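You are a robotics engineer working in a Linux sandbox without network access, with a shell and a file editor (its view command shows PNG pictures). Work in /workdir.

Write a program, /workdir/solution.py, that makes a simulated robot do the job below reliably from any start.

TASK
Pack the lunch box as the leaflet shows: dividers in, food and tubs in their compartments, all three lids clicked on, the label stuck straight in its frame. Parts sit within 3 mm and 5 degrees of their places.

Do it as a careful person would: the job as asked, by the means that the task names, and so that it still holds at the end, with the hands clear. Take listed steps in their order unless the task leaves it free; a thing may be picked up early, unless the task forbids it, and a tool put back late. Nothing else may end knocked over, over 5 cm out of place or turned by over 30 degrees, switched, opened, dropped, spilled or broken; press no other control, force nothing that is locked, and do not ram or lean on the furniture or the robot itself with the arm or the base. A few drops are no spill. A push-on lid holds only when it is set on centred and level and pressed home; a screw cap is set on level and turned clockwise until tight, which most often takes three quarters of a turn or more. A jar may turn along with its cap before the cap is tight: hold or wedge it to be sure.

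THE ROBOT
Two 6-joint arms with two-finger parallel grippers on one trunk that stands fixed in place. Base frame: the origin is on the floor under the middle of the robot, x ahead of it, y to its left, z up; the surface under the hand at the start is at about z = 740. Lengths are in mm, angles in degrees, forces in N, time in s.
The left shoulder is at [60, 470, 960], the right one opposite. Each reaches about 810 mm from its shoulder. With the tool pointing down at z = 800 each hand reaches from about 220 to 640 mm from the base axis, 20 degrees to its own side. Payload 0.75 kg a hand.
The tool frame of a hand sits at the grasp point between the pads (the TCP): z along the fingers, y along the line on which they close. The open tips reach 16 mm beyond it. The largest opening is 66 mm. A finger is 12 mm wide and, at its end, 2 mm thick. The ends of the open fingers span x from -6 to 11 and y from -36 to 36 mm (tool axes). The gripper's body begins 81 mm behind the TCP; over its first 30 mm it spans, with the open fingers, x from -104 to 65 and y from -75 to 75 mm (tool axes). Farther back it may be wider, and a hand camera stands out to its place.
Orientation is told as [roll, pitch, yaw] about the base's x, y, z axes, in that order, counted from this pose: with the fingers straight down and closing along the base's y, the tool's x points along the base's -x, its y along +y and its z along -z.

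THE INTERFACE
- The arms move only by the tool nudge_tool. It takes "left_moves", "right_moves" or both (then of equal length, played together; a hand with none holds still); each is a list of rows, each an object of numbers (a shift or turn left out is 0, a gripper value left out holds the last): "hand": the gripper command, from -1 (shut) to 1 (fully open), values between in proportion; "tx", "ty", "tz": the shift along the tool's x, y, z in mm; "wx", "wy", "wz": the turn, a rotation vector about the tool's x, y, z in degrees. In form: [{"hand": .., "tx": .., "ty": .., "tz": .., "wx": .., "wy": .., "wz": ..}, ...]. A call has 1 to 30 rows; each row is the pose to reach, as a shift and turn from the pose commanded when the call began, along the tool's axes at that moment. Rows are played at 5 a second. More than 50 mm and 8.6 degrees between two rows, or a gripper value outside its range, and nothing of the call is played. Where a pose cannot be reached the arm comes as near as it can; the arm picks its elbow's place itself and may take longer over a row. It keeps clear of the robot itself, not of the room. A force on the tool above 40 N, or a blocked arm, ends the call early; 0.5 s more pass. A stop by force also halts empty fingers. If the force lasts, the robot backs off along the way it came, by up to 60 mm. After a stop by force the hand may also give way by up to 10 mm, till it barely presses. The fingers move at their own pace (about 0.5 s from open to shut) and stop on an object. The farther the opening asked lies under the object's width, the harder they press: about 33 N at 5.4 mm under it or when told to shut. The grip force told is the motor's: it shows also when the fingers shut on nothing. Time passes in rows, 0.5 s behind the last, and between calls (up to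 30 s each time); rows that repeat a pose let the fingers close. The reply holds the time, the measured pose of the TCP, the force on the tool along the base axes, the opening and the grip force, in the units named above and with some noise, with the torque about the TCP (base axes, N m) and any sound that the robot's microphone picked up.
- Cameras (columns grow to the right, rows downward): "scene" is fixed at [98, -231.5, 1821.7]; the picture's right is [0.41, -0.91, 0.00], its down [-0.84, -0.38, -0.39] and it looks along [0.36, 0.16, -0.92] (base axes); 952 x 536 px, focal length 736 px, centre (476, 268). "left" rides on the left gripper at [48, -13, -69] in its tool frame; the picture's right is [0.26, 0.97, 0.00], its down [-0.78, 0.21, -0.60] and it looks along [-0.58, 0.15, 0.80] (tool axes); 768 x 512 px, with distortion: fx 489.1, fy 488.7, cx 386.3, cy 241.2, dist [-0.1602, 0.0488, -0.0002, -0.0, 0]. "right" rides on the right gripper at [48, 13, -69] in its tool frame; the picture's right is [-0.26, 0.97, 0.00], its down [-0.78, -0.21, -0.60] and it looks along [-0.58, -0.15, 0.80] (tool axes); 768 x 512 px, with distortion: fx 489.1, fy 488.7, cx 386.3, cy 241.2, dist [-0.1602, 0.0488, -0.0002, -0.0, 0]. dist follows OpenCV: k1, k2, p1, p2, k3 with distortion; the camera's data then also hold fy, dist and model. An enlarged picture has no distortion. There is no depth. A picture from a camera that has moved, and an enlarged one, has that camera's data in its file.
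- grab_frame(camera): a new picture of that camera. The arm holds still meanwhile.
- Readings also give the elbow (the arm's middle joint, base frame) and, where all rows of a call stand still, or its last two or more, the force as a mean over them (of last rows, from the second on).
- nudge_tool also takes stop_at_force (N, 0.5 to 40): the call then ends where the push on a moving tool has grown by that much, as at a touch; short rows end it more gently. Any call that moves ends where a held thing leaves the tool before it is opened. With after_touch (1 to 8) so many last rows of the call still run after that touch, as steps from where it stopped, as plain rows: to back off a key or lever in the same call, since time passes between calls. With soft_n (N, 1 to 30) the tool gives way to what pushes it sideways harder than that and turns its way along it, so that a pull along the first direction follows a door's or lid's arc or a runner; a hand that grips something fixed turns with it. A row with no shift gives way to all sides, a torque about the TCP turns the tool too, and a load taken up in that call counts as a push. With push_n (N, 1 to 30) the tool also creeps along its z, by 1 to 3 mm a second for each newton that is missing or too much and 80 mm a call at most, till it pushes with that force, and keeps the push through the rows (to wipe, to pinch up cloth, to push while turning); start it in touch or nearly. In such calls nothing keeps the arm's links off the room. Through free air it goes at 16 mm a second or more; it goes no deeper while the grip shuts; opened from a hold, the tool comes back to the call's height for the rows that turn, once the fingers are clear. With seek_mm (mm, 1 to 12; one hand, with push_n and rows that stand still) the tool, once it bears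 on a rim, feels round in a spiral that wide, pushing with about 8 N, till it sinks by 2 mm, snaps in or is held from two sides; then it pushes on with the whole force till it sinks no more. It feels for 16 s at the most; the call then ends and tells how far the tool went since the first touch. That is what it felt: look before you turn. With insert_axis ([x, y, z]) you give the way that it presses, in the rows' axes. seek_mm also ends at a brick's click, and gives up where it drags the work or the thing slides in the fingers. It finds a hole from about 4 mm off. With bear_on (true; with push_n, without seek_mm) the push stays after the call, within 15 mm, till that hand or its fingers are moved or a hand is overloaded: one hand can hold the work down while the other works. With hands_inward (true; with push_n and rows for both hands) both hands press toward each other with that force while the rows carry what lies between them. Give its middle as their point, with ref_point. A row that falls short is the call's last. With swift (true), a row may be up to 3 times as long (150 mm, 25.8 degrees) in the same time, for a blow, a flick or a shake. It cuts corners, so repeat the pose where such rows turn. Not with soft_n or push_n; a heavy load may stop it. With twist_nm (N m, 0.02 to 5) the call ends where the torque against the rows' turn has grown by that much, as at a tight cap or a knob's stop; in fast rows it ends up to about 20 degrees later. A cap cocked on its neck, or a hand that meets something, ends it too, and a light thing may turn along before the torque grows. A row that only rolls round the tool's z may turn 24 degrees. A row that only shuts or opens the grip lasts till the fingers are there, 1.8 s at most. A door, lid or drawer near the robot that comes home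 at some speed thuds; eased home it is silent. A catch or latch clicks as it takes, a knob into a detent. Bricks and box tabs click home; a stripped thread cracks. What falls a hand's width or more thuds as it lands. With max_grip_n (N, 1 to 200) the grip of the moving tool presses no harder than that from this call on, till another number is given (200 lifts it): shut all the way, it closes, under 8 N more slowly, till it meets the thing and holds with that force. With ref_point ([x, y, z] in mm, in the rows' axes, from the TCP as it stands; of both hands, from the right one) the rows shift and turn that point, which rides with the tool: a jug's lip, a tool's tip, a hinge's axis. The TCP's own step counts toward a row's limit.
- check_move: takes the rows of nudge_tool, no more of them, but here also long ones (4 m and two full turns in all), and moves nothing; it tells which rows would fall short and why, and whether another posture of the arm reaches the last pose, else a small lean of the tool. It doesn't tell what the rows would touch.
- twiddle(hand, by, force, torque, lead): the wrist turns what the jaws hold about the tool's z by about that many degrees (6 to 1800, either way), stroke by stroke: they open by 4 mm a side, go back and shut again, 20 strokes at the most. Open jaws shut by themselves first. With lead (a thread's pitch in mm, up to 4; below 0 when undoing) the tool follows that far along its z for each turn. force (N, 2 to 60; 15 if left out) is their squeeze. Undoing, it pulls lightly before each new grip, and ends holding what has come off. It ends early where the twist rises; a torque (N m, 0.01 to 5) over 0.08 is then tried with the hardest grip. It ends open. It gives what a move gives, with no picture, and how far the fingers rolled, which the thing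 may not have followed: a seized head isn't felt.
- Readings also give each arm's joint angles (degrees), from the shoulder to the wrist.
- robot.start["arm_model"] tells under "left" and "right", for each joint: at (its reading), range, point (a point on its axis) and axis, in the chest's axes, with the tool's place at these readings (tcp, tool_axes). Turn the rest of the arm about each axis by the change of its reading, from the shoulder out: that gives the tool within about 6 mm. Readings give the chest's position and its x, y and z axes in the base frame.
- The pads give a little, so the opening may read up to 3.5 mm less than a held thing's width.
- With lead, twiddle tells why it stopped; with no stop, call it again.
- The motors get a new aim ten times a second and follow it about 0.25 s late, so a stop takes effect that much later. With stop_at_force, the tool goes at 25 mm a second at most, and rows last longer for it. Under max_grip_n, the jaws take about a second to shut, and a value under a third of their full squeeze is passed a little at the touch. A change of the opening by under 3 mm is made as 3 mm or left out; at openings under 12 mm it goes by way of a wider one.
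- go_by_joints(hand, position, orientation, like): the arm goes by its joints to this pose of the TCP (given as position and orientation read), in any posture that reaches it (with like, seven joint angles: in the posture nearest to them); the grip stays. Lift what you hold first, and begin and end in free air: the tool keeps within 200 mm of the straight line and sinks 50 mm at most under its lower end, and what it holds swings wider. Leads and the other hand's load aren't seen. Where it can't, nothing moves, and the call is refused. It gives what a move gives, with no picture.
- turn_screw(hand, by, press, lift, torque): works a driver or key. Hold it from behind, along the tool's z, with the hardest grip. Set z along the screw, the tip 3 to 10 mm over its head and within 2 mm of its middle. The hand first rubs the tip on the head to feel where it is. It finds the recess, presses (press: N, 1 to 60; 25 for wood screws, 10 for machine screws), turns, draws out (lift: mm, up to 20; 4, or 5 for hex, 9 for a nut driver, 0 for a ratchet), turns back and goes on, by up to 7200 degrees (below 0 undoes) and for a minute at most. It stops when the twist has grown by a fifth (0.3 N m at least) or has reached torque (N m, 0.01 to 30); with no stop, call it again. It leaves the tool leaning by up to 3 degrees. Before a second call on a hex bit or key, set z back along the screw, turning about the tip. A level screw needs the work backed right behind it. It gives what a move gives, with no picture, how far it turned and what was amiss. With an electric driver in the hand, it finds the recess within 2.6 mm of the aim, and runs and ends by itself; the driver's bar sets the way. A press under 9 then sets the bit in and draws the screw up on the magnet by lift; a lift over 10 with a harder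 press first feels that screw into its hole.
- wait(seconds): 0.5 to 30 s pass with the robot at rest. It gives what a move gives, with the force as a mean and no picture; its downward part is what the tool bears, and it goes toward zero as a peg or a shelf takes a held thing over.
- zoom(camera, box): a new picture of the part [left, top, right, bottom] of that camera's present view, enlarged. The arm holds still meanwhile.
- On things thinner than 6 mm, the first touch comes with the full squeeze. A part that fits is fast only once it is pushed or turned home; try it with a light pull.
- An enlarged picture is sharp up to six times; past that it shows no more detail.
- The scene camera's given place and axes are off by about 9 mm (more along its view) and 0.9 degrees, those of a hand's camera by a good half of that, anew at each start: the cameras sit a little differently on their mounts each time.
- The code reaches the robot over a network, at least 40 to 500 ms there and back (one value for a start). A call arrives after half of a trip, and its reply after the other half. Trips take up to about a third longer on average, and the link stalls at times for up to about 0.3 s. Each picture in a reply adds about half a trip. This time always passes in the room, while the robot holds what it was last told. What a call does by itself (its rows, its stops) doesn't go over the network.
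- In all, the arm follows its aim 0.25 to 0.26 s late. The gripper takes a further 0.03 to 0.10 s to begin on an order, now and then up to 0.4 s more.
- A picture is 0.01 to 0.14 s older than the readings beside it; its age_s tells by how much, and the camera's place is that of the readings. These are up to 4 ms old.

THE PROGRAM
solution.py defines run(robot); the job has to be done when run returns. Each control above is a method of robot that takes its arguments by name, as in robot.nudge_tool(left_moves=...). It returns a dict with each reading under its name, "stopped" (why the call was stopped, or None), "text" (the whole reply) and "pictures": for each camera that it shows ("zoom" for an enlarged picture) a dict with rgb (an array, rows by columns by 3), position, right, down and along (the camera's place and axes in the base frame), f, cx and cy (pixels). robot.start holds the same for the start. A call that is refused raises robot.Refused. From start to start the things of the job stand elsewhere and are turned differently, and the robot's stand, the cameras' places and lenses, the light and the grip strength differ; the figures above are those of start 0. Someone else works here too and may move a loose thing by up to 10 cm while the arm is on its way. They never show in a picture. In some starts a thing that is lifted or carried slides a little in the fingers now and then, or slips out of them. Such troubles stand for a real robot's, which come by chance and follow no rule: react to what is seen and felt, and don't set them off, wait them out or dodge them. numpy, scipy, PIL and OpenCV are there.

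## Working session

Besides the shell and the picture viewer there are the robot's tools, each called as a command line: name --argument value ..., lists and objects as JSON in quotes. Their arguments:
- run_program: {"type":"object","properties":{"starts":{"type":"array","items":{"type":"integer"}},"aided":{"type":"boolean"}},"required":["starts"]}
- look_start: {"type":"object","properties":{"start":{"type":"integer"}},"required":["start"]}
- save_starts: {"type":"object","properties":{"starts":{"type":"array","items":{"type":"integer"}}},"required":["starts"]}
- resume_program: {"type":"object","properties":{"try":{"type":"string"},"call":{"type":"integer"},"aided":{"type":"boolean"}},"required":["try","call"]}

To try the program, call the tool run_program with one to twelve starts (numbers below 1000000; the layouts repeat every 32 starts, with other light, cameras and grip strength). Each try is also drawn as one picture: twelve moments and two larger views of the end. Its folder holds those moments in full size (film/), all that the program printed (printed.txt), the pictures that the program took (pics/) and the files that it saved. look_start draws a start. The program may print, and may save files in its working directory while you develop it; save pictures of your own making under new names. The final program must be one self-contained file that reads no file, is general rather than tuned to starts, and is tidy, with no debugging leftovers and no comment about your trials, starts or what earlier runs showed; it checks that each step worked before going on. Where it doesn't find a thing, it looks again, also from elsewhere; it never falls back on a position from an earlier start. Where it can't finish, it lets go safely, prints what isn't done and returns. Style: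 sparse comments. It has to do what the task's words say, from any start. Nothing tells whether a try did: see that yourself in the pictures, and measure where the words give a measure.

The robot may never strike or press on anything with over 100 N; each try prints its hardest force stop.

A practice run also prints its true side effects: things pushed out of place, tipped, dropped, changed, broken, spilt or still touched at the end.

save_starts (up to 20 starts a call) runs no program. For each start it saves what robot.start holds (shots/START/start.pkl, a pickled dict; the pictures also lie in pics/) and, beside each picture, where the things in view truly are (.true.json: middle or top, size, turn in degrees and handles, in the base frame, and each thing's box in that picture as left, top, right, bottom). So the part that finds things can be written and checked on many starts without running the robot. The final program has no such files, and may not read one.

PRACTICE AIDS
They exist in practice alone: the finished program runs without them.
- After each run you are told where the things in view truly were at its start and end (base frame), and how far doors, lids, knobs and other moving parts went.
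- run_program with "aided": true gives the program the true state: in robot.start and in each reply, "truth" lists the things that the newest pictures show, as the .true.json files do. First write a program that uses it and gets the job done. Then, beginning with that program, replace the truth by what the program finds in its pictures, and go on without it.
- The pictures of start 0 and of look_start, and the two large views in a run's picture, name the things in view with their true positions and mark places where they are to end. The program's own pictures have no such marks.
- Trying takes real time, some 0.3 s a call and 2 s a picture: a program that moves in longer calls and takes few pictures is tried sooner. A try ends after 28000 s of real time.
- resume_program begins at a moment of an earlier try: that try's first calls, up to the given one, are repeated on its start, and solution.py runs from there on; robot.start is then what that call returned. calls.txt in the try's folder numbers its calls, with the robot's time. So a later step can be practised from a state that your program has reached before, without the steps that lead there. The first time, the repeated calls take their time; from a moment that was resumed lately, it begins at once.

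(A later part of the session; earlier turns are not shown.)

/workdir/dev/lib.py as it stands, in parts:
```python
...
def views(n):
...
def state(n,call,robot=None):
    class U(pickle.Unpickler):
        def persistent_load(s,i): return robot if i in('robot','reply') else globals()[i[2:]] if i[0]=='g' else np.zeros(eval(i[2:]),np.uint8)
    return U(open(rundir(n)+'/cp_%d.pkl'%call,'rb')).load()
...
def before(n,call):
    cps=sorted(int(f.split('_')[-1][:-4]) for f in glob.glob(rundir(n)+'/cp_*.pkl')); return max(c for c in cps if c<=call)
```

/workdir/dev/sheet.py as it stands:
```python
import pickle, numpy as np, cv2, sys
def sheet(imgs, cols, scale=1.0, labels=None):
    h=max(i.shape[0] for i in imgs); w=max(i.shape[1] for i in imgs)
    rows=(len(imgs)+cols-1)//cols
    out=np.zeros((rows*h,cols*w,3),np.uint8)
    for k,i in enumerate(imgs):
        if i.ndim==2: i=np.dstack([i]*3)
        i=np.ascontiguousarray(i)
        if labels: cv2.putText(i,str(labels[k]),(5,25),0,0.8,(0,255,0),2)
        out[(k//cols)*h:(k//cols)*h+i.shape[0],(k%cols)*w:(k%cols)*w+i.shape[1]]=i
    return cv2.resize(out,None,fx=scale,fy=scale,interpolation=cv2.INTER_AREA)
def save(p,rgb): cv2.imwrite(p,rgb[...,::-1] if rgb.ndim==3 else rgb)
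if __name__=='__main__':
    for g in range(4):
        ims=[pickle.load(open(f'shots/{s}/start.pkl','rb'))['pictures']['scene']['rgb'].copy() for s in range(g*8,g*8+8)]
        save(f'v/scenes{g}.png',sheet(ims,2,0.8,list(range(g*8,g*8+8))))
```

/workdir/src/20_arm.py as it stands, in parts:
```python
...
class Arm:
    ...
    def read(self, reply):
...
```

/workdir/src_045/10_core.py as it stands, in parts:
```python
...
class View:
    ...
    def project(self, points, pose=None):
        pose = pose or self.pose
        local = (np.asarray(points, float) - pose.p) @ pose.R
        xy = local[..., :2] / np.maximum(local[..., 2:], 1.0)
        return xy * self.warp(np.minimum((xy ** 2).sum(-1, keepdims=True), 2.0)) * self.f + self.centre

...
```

View /workdir/v/a.png

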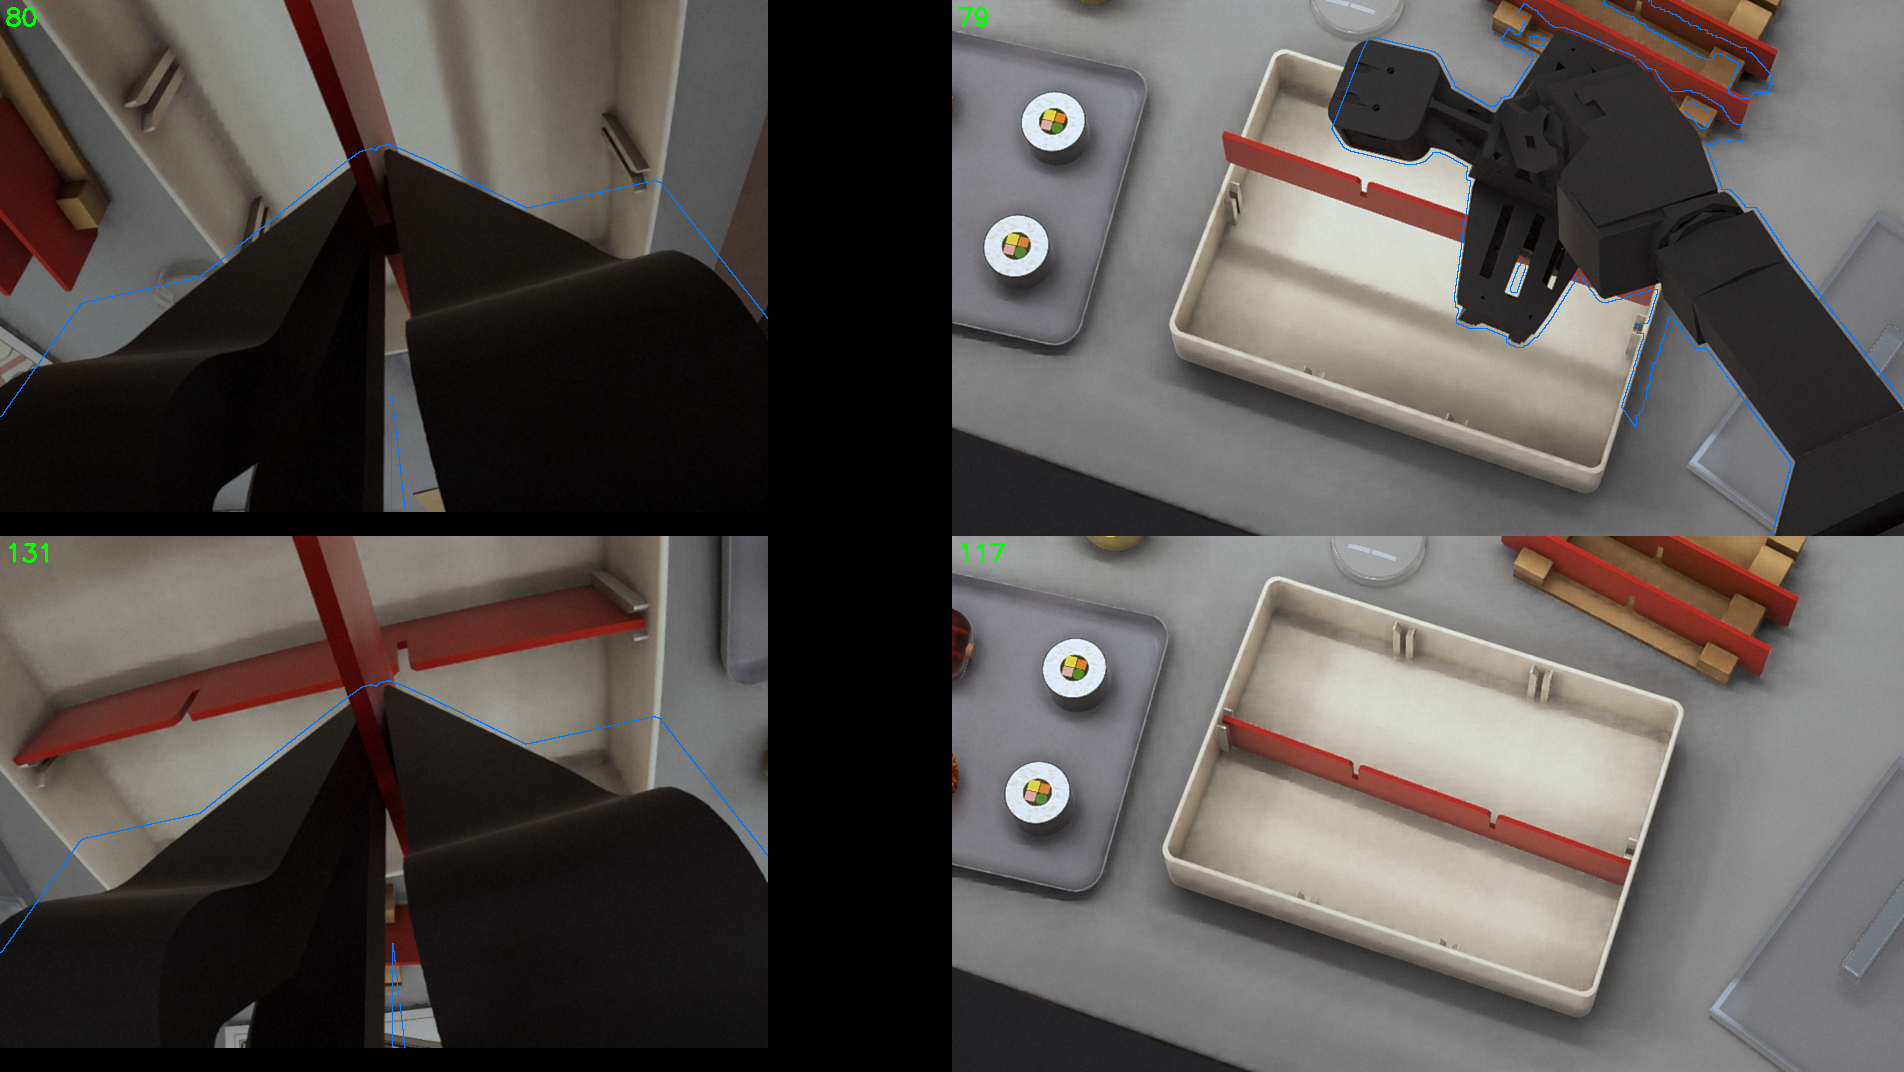

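```bash
cd /workdir; cat > dev/t_guide.py <<'EOF'
exec(open('/workdir/dev/lib.py').read())
n='047_start24'; V=views(n); c=state(n,before(n,70)); B=c.box.pose
ims=[]
def plane(v,f,a,b):
    A,Bb=np.meshgrid(a,b); P=B(f(A,Bb)); im=cv2.remap(np.clip(v.rgb*1.2,0,255).astype(np.uint8),v.project(P).astype(np.float32),None,cv2.INTER_CUBIC)
    for k,x in enumerate(a):
        if abs(x/5-round(x/5))<0.005: im[::6,k]=(255,0,0) if round(x)==0 else (0,160,255)
    for k,x in enumerate(b):
        if abs(x/5-round(x/5))<0.005: im[k,::6]=(255,0,0) if round(x) in(0,50) else (0,160,255)
    return im
a=np.arange(-15,15.01,0.0625); z=np.arange(55,15,-0.0625)
for call in (67,80):
    v=V[call]
    for X in (-40,40):
        ims.append(plane(v,lambda A,Z:np.stack([X+A,0*A+85.5,Z],-1),a,z))
save('v/a.png',sheet(ims,4,0.9))
print([ (k,V[k].name) for k in V])
EOF
python3 dev/t_guide.py | cut -c1-400; python3 -c "
import cv2,glob
ims=[cv2.imread(f) for f in ['runs/047_start24/pics/015_right.png','runs/047_start24/pics/023_right.png','runs/047_start24/pics/032_right.png','runs/047_start24/pics/039_right.png']]
import numpy as np
cv2.imwrite('v/b.png',np.vstack([np.hstack(ims[:2]),np.hstack(ims[2:])]))"
```

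```text
[(3, 'scenescene'), (4, 'zoomscene'), (59, 'zoomscene'), (60, 'zoomscene'), (61, 'zoomscene'), (62, 'zoomscene'), (63, 'zoomscene'), (64, 'zoomscene'), (67, 'zoomscene'), (70, 'rightright'), (79, 'zoomscene'), (80, 'rightright'), (97, 'zoomscene'), (99, 'zoomscene'), (100, 'rightright'), (117, 'zoomscene'), (118, 'zoomscene'), (121, 'rightright'), (130, 'zoomscene'), (131, 'rightright'), (151, 'zo
```

View /workdir/v/b.png

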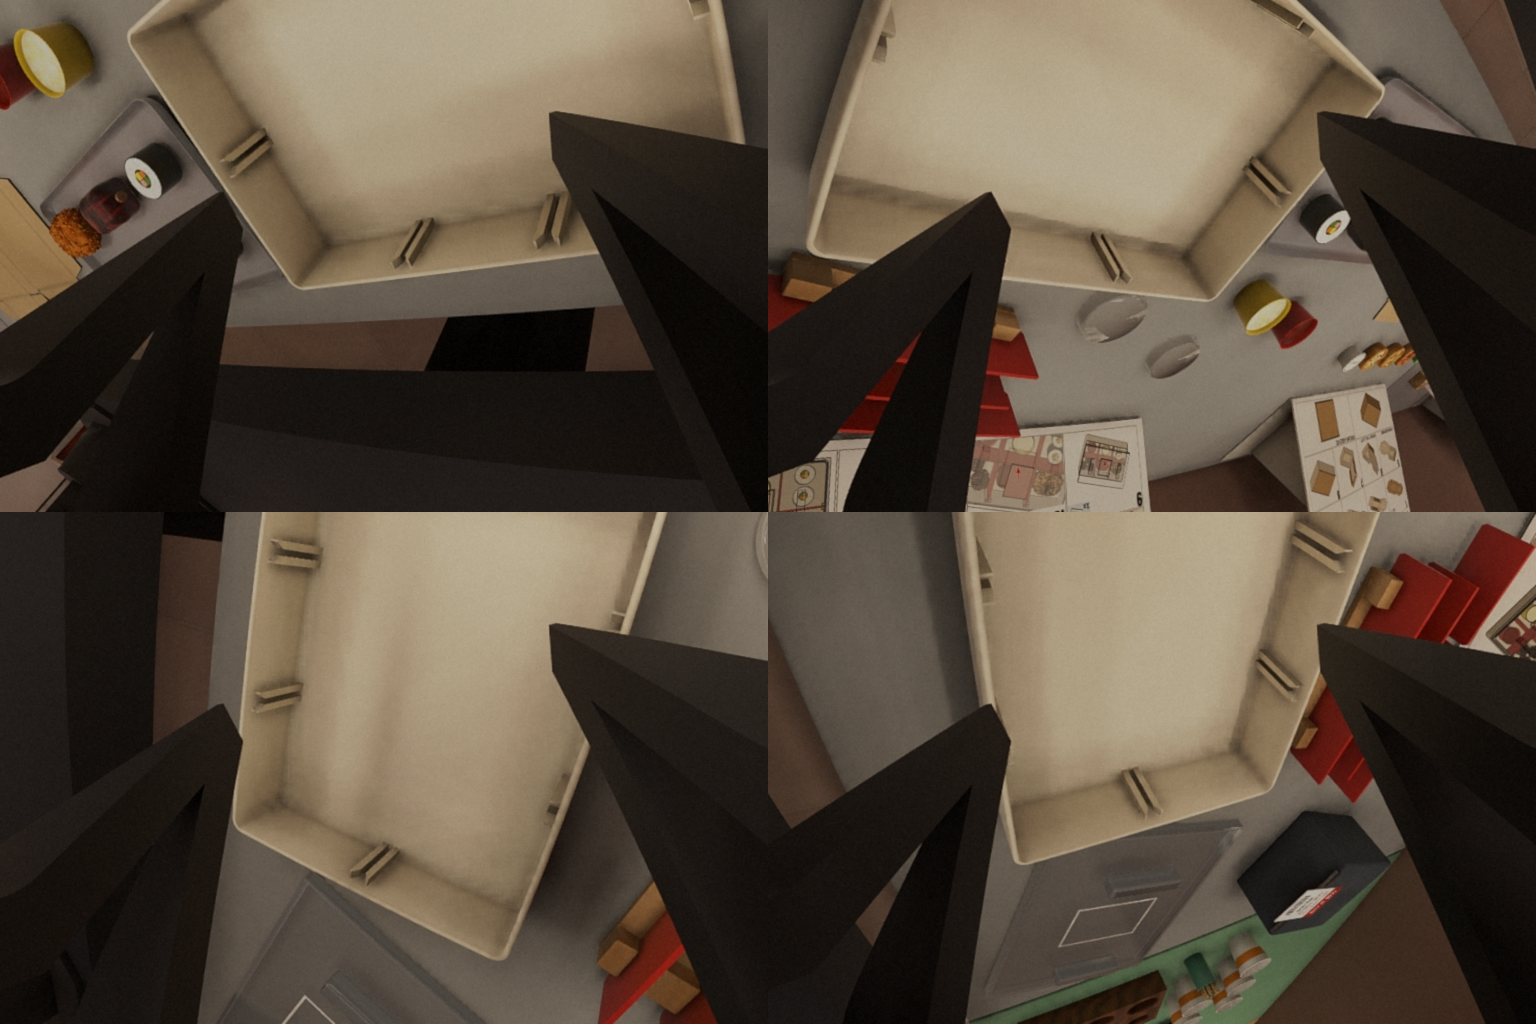

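View /workdir/v/a.png

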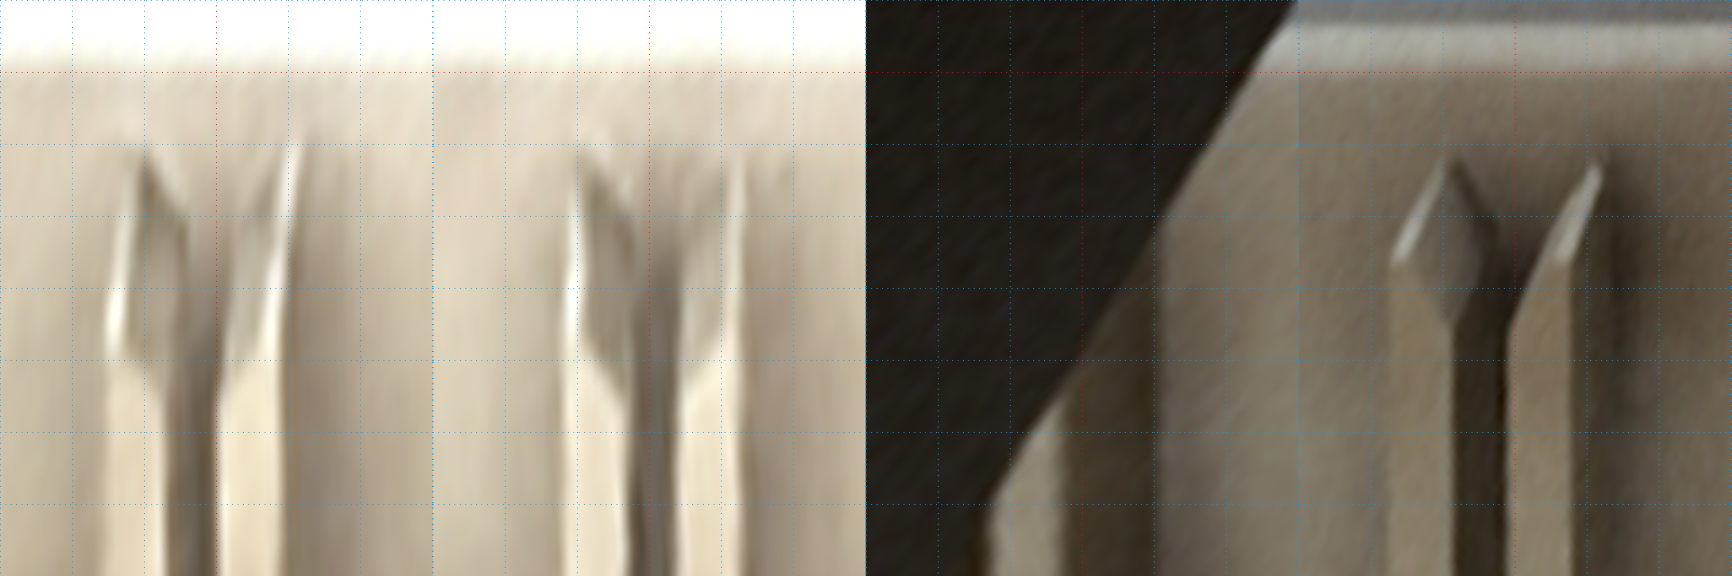

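```bash
cd /workdir && wc -l src/*.py && cat src/70_job.py
```

```text
   300 src/10_core.py
   268 src/20_arm.py
   226 src/30_calib.py
   303 src/40_things.py
   166 src/50_plan.py
   326 src/60_cell.py
   441 src/70_job.py
   329 src/80_lids.py
  2359 total


# ---------------------------------------------------------------- pick and place

SKIRT = 8.5
SMALL = (CROQUETTE, RIB, BITE, ROLL, RADISH, SAUCE, TUB_LID, CAPPED_TUB)
# How far a divider is pushed along and its second end set aside, in one try after the other.
DIPS = ((5, 0), (6.5, 3), (6.5, -3), (8.5, 0), (7, 5.5), (7, -5.5))
SLIDING = np.array([3.0, 0.7, 2.0, 0.5, 3.0, 2.0])


def holds(arm, kind):
    return arm.gap == 0 and arm.width > max(0.5, kind.width - 8)


class Packer(Cell):
    def lookout(self, arm, tool, thing, gap):
        """A pose close above a grasp from which the hand's camera sees the thing."""
        points, solids = hand_points(gap), self.solids()
        for height in range(80 if thing.kind is BIG_LID else int(thing.kind.height - thing.kind.hold) + 22, 130, 6):
            for pose in (tool * Pose([14, 0, height / tool.R[2, 2]]), tool * Pose([0, 0, height / tool.R[2, 2]])):
                if clearance([pose], points, solids)[0] > 11 and arm.joints(pose, None, 2, 2) is not None:
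                    return pose
        return tool.up(CARRY - TABLE)

    def spot(self, arm, thing):
        """Corrects a loose thing's pose by the hand's camera; for a thing in the box, the arm's."""
        kind, before = thing.kind, thing.pose
        if thing.box and kind is not BIG_LID:
            self.trimmed_glance(arm)
            return
        view = self.glance(arm)
        if isinstance(kind, Divider):
            pose, fitting, visible = fit_pose(kind, thing.pose, [view], LYING * [0, 1, 1, 1, 1, 0.3] + 0.01, 6.0)
            seen = fitting > 0.6 and visible > 0.06
            thing.put(pose, thing.box)
        elif kind is TUB_LID:
            seen = kind.traced(view, before)
            thing.put(seen or before)
        else:
            seen = self.resight(view, thing, 9, 0)
        if not seen:
            thing.put(before)
            # A thing that the scene camera has twice put in the same place is there.
            if not (thing.last and norm(thing.last.p - before.p) < 3):
                thing.lose()
                raise Mishap("the %s isn't where it was" % kind.name)
        dbg("   spot", before.to(thing.pose)[[0, 1, 5]])

    def hide_others(self, view, thing):
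        for solid in walls(self.box.pose, *BOX, 3):
            if (view.pose.p - solid.pose.p) @ unit((solid.pose.p - self.box.pose.p) * [1, 1, 0]) > 0:
                view.hide(solid.corners(), 2)
        for other in self.things:
            if other.box and other is not thing and other.seat.p[2] + other.kind.height > thing.seat.p[2] + 10:
                view.hide(other.pose(other.kind.hull), 1.2 * view.pixels_per_mm(other.pose.p))

    def take(self, thing, plan):
        """Returns the thing's pose in tool axes."""
        arm, kind = plan.arm, thing.kind
        wide = max(plan.gap, 36 * (kind in (LONG, SHORT)))
        self.travel(arm, self.lookout(arm, thing.pose * plan.taking, thing, wide), gap=wide)
        self.spot(arm, thing)
        if wide > plan.gap:
            arm.set_gap(plan.gap)
        tool = thing.pose * plan.taking
        height = max(kind.height - kind.hold + 12, min(arm.pose.p[2] - tool.p[2], 45))
        above = tool * Pose([0, 0, height / tool.R[2, 2]])
        above = above if arm.joints(above, arm.q, 2, 2) is not None else tool.up(height)
        arm.go(above, speed=70)
        if plan.gap - grip_width(kind) < 12:
            arm.settle(above, 1.0, PAD, 2.5, 1.5)
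        self.lower(arm, tool, 14 if thing.box else 45)
        # Rounded food that is gripped too high is squeezed out of the fingers.
        aim, tall = tool.up(-0.8 * (kind.rough > 1.5)), kind.height > 35
        arm.rest(aim, 1.0 if thing.box else 2.2 if tall else 1.5, PAD, 2.5 if tall else 1.5, 1.2, 3)
        width = arm.set_gap(0, kind.squeeze, slack=False)
        dbg("   grip", tool.to(arm.pose), "width %.1f force %.1f" % (width, arm.reply[arm.side + "_finger_force"]))
        if abs(width - kind.width) > 4.5 or width < 0.8 or arm.pose(PAD)[2] - aim(PAD)[2] > 4.5:
            arm.set_gap(plan.gap)
            raise Mishap("the fingers missed the %s" % kind.name)
        held, ideal = arm.pose.inv() * thing.pose, plan.hanging.inv()
        ideal.p[[0, 2]] += (held(plan.taking(PAD)) - ideal(plan.taking(PAD)))[[0, 2]]
        return ideal

    def lower(self, arm, goal, step, lag=4.5):
        """Goes down in steps, so that whatever is in the way is only touched lightly."""
        way = arm.pose.p - goal.p
        way = way if norm(way[:2]) > 3.5 else UP * way[2]
        count = max(1, int(np.ceil((way[2] - 2) / step)))
        for left in range(count - 1, -1, -1):
            stage = goal.shifted(way * left / count)
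            done = arm.go(stage, speed=45)
            dbg("      lower", stage.to(arm.pose), arm.force)
            if not done or arm.pose.p[2] - stage.p[2] > lag:
                # This lag says nothing about where the command lies.
                arm.command = arm.sent if done else arm.command
                raise Mishap("the %s hand met something on its way down" % arm.side)

    def withdraw(self, arm):
        """Draws the open fingers back along their own length."""
        back = arm.pose * Pose([0, 0, -26])
        if arm.pose.p[2] < CARRY + 10 and arm.pose.R[2, 2] > -0.995 and arm.joints(back, arm.q, 2, 2) is not None:
            arm.go(back, speed=50)

    def in_hand(self, arm, thing, held, views):
        if thing.kind in (LONG, SHORT):
            return self.pivoted(arm, thing.kind, held, views)
        sigma = SLIDING / thing.kind.rough ** np.array([0, 1, 0.5, 1, 1, 2])
        pose, fitting, visible = fit_pose(thing.kind.boxed, arm.pose * held, views, sigma, 7.0, arm.pose * Pose(PAD))
        dbg("   in hand", held.to(arm.pose.inv() * pose), "fit %.2f vis %.2f" % (fitting, visible), pose.p, "%.1f %.1f" % (pose.yaw, pose.tilt), truth_of("", pose.p))
        return arm.pose.inv() * pose if fitting > 0.35 and visible > 0.15 else held

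    def pivoted(self, arm, kind, held, views):
        """Seen nearly edge-on, a divider shows no more than how far it has turned between the pads."""
        def turned_by(angle):
            return Pose(PAD, ry(angle)) * Pose(-PAD) * held

        fits = [fit_pose(kind, arm.pose * turned_by(angle), views, [1.5, 0.6, 1.5, 0.5, 4, 0.7], 3.0, arm.pose * Pose(PAD))
                for angle in (0, -5, 5, -10, 10, -15, 15, -20, 20)]
        pose, fitting, visible = max(fits, key=lambda fit: fit[1] * fit[2])
        angle = held.to(arm.pose.inv() * pose)[4]
        dbg("   pivoted %.1f fit %.2f vis %.2f" % (angle, fitting, visible), truth_of("", pose.p), Pose().to((arm.pose * turned_by(angle)).inv() * pose))
        if fitting < 0.7 or visible < 0.08 or abs(angle) < 2.5:
            return held
        # An end that stands very high has lain on the wall, so it reaches farther than was thought.
        return turned_by(angle) * Pose([4 * np.sign(pose.R[2, 0]) * (abs(angle) > 8), 0, 0])

    def tool_for(self, kind, goal, held, plan):
        """The tool's pose that brings the held thing to its goal; round and soft things aren't set level anew."""
        tool = goal * held.inv()
        if kind.round or kind.rough > 1:
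            R = (goal * plan.hanging).R
            R = R if kind.round else rz(goal.yaw - Pose(R=R @ held.R).yaw) @ R
            middle = UP * kind.height / 2
            # Let go from leaning fingers, a thing slides a little down the lower one.
            tool = Pose(goal(middle) - R @ held(middle) - 2.4 * R[2, 1] * R[:, 1] * [1, 1, 0], R)
        return tool

    def carry(self, thing, plan, held, seat):
        """Brings a gripped thing above its seat in the box or, with no seat, its spot on the table. Returns goal and held."""
        arm, kind = plan.arm, thing.kind
        goal = self.box.pose * seat if seat else plan.end
        tool = self.tool_for(kind, goal, held, plan)
        change = arm.pose.to(tool)
        if seat and norm(change[:3]) < 15 and norm(change[3:]) < 14 and kind not in (LONG, SHORT, TUB_LID, BIG_LID):
            arm.go(arm.pose.up(3), tool.up(3), speed=20)
            return goal, held
        # Long things hang far down once they turn in the fingers.
        level, look = (CARRY + 30, CARRY + 22) if kind in (LONG, SHORT, BIG_LID) else (CARRY + 10, CARRY)
        while look > CARRY and arm.joints(tool.up(look - goal.p[2]), None, 6, 2) is None:
            look -= 2
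        above = tool.up(look - goal.p[2] if seat else 25)
        self.travel(arm, above, thing, held, level=level)
        if not holds(arm, kind):
            raise Mishap("the %s slipped out" % kind.name)
        if not seat:
            return goal, held
        views = [self.box_view()]
        # Under the big lid the rim shows too poorly for more than a check.
        if not self.resight_box(views[0], 12, 4, 0.55 if kind is BIG_LID else 0.78):
            self.track_box()
        if norm((self.box.pose * seat).p - goal.p) > 12:
            raise Mishap("the box has moved")
        if norm(arm.pose.p - above.p) > 40:
            self.travel(arm, above, thing, held, level=level)
            views = [self.box_view()]
        if kind is BIG_LID:
            views.append(self.glance(arm))
        elif kind in (LONG, SHORT):
            views.append(self.trimmed_glance(arm, (arm.pose * held)(kind.hull)))
        else:
            views = [self.trimmed_glance(arm, (arm.pose * held)(kind.hull))]
            for other in self.things:
                if other.box and kind.marks is None:
                    views[0].hide(other.pose(other.kind.hull))
        return self.box.pose * seat, self.in_hand(arm, thing, held, views)

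    def set_down(self, thing, plan, goal, held, boxed):
        arm, kind = plan.arm, thing.kind
        tool = self.tool_for(kind, goal, held, plan)
        middle = held(UP * kind.height / 2)
        if kind is BIG_LID and boxed:
            self.hook_on(arm, goal, held)
            arm.set_gap(24)
            return thing.put(goal, self.box)
        if kind in (LONG, SHORT):
            self.slot_in(arm, thing, goal, held)
            arm.relax()
        elif boxed and kind is TUB_LID:
            arm.go(tool.up(9), speed=50)
            arm.settle(tool.up(9), 0.5, middle, 1.2, 1.0)
        elif boxed and arm.pose.p[2] > tool.p[2] + 15:
            entry = tool.up(TABLE + BOX[2] + 3 - goal.p[2])
            arm.go(entry, speed=50)
            arm.settle(entry, 1.2, middle, 2.0, 1.2)
        if kind not in (LONG, SHORT):
            self.lower(arm, tool.up(1.5), 16 if boxed else 30)
            arm.rest(tool.up(1.5), 0.7 if boxed else 2.5, middle, 1.2, 1.2, 6)
        dbg("   release", tool.to(arm.pose), arm.force)
        if not holds(arm, kind):
            raise Mishap("the %s slipped out" % kind.name)
        gap = self.room_to_open(arm, thing, goal.p[2] if kind is not TUB_LID else TABLE)
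        if arm.set_gap(gap, slack=False) < gap - 1.5:
            # Fingers that are wedged between the walls would drag the box along.
            arm.set_gap(arm.width)
        self.withdraw(arm)
        thing.put(goal, self.box if boxed else None)

    def slot_in(self, arm, thing, goal, held):
        """Dips one end of a divider between its guides, sets it against that wall, and then lets the other end in."""
        kind = thing.kind

        def tool(end, shift, first, second, aside=0.0):
            slope, swing = np.degrees(np.arcsin(np.array([second - first, aside]) / (2 * kind.half[0])))
            middle = [end * shift, aside / 2, BOX[2] - FLOOR + (first + second) / 2]
            return goal * Pose(middle, rz(-end * swing) @ ry(end * slope)) * held.inv()

        def spare(end):
            q = arm.joints(tool(end, 5, -10, 9), arm.q, 0.5, 0.0)
            return -np.inf if q is None else min(np.abs(q - arm.limits.T).min(), abs(q[4]))

        def lag(stage):
            arm.go(stage, speed=20, free=False)
            dbg("      slot", end, stage.to(arm.pose), arm.force)
            return arm.pose.p[2] - stage.p[2]

        end = max((1, -1), key=spare)
        arm.go(tool(end, -5, 7, 26), speed=50)
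        arm.settle(tool(end, -5, 7, 26), 1.0, held([end * kind.half[0], 0, 0]), 2.0, 0.5, 6)
        if lag(tool(end, -5, -10, 9)) > 5:
            raise Mishap("the %s doesn't go between its guides" % kind.name)
        for _ in range(4):
            push, aside = DIPS[thing.dips % len(DIPS)]
            thing.dips += 1
            usual = min(3, lag(tool(end, push - 0.5, -10, 9, aside)))
            if all(lag(tool(end, push, *depths, aside)) < usual + 3.6 for depths in ((-10, -8), (-15, -15))):
                break
        else:
            raise Mishap("the %s doesn't go between its guides" % kind.name)
        seated = tool(end, 3, FLOOR - BOX[2], FLOOR - BOX[2], aside / 2)
        self.lower(arm, seated, 11, 8)
        arm.go(seated.up(max(-5, arm.pose.p[2] - seated.p[2] - 6)), speed=20, free=False)

    def hook_on(self, arm, goal, held):
        """Hangs one corner of the big lid over the box, draws it against the walls and then lets the rest down."""
        far = -np.sign(held.inv().p[0])
        side = -np.sign(goal.inv()(arm.shoulder)[1])
        outward = np.array([far, side, 0.0])
        corner = outward * BOX + UP * SKIRT

        def tool(shift, height, lean):
            lid = goal * Pose(corner + shift * outward + height * UP, rot(lean * np.array([-5 * side, 3.5 * far, 0])))
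            return lid * Pose(-corner) * held.inv()

        arm.go(tool(3, SKIRT + 5, 1), speed=40)
        arm.settle(tool(3, SKIRT + 5, 1), 1.2, held(corner), 1.5, 0.6)
        for stage in (tool(3, 1.5, 1), tool(-2.5, 1.5, 1), tool(-2.5, 0.5, 0.4), tool(-2, -1.5, 0)):
            arm.go(stage, speed=14, free=False)
            dbg("      hook", stage.to(arm.pose), arm.force, truth_of("cream"))

    def room_to_open(self, arm, thing, floor):
        """The opening that leaves the fingers about as far from other things as from the one they let go."""
        solids = self.solids(thing) + [Solid(standing(0, 0, 0), 2000, 2000, floor - 1)]
        for play in (9, 7, 5.5, 4.5, 3.5):
            gap = min(OPENING, arm.width + 2 * play)
            if clearance([arm.pose], hand_points(round(gap)), solids)[0] > play / 2 - 1:
                break
        return gap

    def free_room(self):
        """Points of the table and the tray, and how far each is from anything that isn't a known loose thing."""
        centre, half = (440, 50), (250, 370)
        view = self.scene(centre, half)
        top, seen, grid = view.flat(view.rgb, centre, half, TABLE, 2.0)
        level = top.mean(2)
        plain = seen & (np.ptp(top, axis=2) < 0.14 * level) & (np.abs(np.log(level / cv2.medianBlur(level, 5))) < 0.05)
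        plain &= np.abs(np.log(level / view.brightness)) < 0.35
        for thing in self.things:
            if thing.pose and thing.kind in SMALL:
                plain |= solid_of(thing.kind, thing.pose).distance(grid + 15 * UP) < 22
        plain[:3] = plain[-3:] = plain[:, :3] = plain[:, -3:] = False
        room = 2.0 * cv2.distanceTransform(cv2.medianBlur(plain.view(np.uint8), 3), cv2.DIST_L2, 5)
        return grid, np.minimum(room, solid_of(LUNCH_BOX, self.box.pose).distance(grid + 15 * UP))

    def relay(self, thing, goal, solids, ground, aside):
        """The cost of going by way of a free spot, and the plan to that spot."""
        kind, (grid, room), best = thing.kind, ground, (np.inf, None)
        for solid in solids:
            room = np.minimum(room, solid.distance(grid + 8 * UP))
        reach = np.array([np.linalg.norm((grid - arm.shoulder)[..., :2], axis=-1) for arm in self.arms])
        distances = [norm((thing.pose.p - arm.shoulder)[:2]) for arm in self.arms]
        # The best spots are in easy reach of both hands; a far thing may first have to be drawn nearer to one.
        wishes = [(np.abs(reach.max(0) - 560), False)] * 6
        if min(distances) > 640 or aside:
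            wishes += [(np.abs(reach[np.argmin(distances)] - 580), True)] * 4
        barred = (room < kind.half[1] + 7) | (np.linalg.norm(grid - thing.pose.p, axis=-1) < 100 * aside)
        cramped = 3 * np.maximum(kind.half[0] + 30 - room, 0) + 1e4 * barred
        for unease, roundabout in wishes:
            index = np.unravel_index((unease + cramped).argmin(), room.shape)
            if cramped[index] >= 1e4 or best[0] < 8:
                break
            for yaw in (0,) if kind.round else range(0, 180, 30):
                spot = standing(*grid[index][:2], self.floor_at(grid[index]), yaw)
                if Solid(spot, *kind.half, 10, kind.corner).distance(grid[room < 1] + 5 * UP).min(initial=9) < 6:
                    continue
                second = best_plan(self.arms, kind, spot, goal, solids, self.leaflet)
                rest = second.cost if second else 14 if roundabout and (aside or unease[index] < 40) else np.inf
                first = rest < best[0] and best_plan(self.arms, kind, thing.pose, spot, solids, self.leaflet)
                if first and first.cost + rest < best[0]:
                    best = (first.cost + rest, first)
            cramped[np.linalg.norm(grid - grid[index], axis=-1) < 30] = 2e4
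        return best

    def choose(self, thing, aside, ground, without=None):
        """The plan for a thing's next move, what it costs with what must follow, and whether it ends in the box."""
        kind, goal, solids = thing.kind, self.box.pose * thing.place, self.solids(thing, without)
        plan = not aside and best_plan(self.arms, kind, thing.pose, goal, solids, self.leaflet,
                                       (4, 2.5, 1) if thing.box and kind is not BIG_LID else (7, 4.5),
                                       (lambda arm, q: 10 * self.covering(arm, q)) if kind is BIG_LID else None)
        cost = plan.cost if plan else np.inf
        if kind in SMALL and (not plan or cost > 12 and not thing.box):
            detour, first = self.relay(thing, goal, solids, ground(), aside)
            if detour + 6 < cost:
                return first, detour, False
        return plan, cost, True

    def in_the_way(self, thing, ground, most):
        """A neighbour, or something between the hands, without which a thing could be moved for less than most."""
        def distance(other):
            return min(norm(other.pose.p - thing.pose.p), 50 + norm(other.pose.p[:2] - [440, 0]) + 100 * bool(other.box))

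        others = [other for other in self.things if other is not thing and other.pose and other.kind in SMALL]
        options = [(self.choose(thing, False, ground, other)[1], k, other)
                   for k, other in enumerate(sorted(others, key=distance)[:4])]
        return next((other for cost, _, other in sorted(options) if cost < most and self.choose(other, True, ground)[0]), None)

    def move(self, thing, aside=False):
        """One pick and place toward the thing's place, or to a spot aside. Returns whether it went to its place."""
        kind, ground = thing.kind, functools.lru_cache(self.free_room)
        plan, cost, boxed = self.choose(thing, aside, ground)
        neighbour = cost > 30 and not aside and self.in_the_way(thing, ground, cost - 14)
        if neighbour:
            self.fetch(neighbour, aside=True)
            return False
        if not plan:
            raise Stuck("the %s can't be brought to its place" % kind.name)
        dbg(thing.kind.name, plan.arm.side, "boxed" if boxed else "relay", "cost %.1f lean %.0f" % (plan.cost, 180 - plan.taking.tilt), plan.end.p, plan.arm.joints(thing.pose * plan.taking), plan.arm.joints(plan.end * plan.hanging))
        held = self.take(thing, plan)
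        boxed = self.deliver(thing, plan, held, boxed)
        self.park(plan.arm)
        return boxed

    def deliver(self, thing, plan, held, boxed):
        """Carries a gripped thing to the end of its plan; if it won't go there, back to where it came from."""
        arm, kind, seat = plan.arm, thing.kind, self.box.pose.inv() * plan.end if boxed else None
        origin, back = (thing.pose, thing.box and thing.seat), False
        thing.lose()
        for attempt in range(6):
            try:
                goal, held = self.carry(thing, plan, held, seat)
                self.set_down(thing, plan, goal, held, bool(seat))
                return boxed and not back
            except Mishap as mishap:
                dbg("   mishap", mishap)
                if not holds(arm, kind):
                    thing.lose((arm.pose * held).p)
                    if seat and norm((self.box.pose * seat).p - thing.last.p) < 25 and kind not in (LONG, SHORT):
                        thing.put(self.box.pose * seat, self.box)
                    raise
                if (attempt > 2 or isinstance(mishap, OutOfReach)) and kind not in (LONG, SHORT):
                    (plan.end, seat), back = origin, True
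        raise Failed("the %s doesn't go into its place" % kind.name)

    def fetch(self, thing, aside=False):
        """Goes on until a thing has been set down at its place, or aside."""
        spotted = False
        while True:
            checkpoint(self)
            thing.tries += 1
            if thing.tries > 12:
                raise Failed("the %s isn't in its place" % thing.kind.name)
            try:
                if not thing.pose:
                    self.find(thing)
                if not thing.box and not spotted:
                    self.update(thing)
                spotted = False
                if self.move(thing, aside) or aside and not thing.box:
                    return
            except Mishap as mishap:
                dbg("   mishap", mishap)
                spotted = isinstance(mishap, OutOfReach)
                for arm in self.arms:
                    if arm.gap:
                        self.withdraw(arm)
                    self.park(arm)
                self.inspect()
                if not aside and thing.miss()[0] < 2.3 and thing.miss()[1] < 4:
                    return

    def inspect(self):
        """Measures where the things in the box lie."""
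        view = self.track_box()
        blocked = view.hidden.copy()
        for thing in self.things:
            view.hidden = blocked.copy()
            if thing.slotted:
                pose, fitting, _ = fit_pose(thing.kind, self.box.pose * thing.place, [view], LYING * [0, 0.1, 1, 1, 1, 0.01] + 0.01, 1.5)
                thing.put(pose if fitting > 0.7 else thing.pose, self.box)
                dbg("   lies", thing.kind.name, "%.2f" % fitting, thing.place.to(thing.seat)[[0, 1]], true_seat(thing))
            elif thing.box:
                self.hide_others(view, thing)
                seen = self.resight(view, thing, 8, 2 if thing.kind.half[0] > 50 else 12)
                dbg("   lies", thing.kind.name, seen, thing.place.to(thing.seat)[[0, 1]], "%.1f" % wrap(thing.seat.yaw - thing.place.yaw, 180), true_seat(thing))
                if not seen and self.shown(view, thing):
                    thing.lose()

    def shown(self, view, thing):
        return view.shows(thing.pose(thing.look.outline(thing.pose, view.pose.p)[0])).mean() > 0.4

    def pack(self, things):
        """Moves the things in their order until all lie in their places."""
        while True:
            amiss = [thing for thing in things if max(thing.miss()[0], 0.62 * thing.miss()[1]) > thing.limit]
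            for thing in things:
                thing.limit = thing.limit if thing in amiss else max(thing.limit, 2.3)
            if not amiss:
                return
            thing, middle_bite = amiss[0], self.of_kind(BITE)[-1]
            thing.placings += bool(thing.box)
            thing.limit = 1.7 + 0.25 * thing.placings
            try:
                if thing.kind is BITE and thing is not middle_bite and middle_bite.box:
                    self.fetch(middle_bite, aside=True)
                self.fetch(thing)
            except Stuck:
                if thing.miss()[0] > 10 or thing.miss()[1] > 16:
                    raise
                thing.limit = 10
            self.inspect()
```

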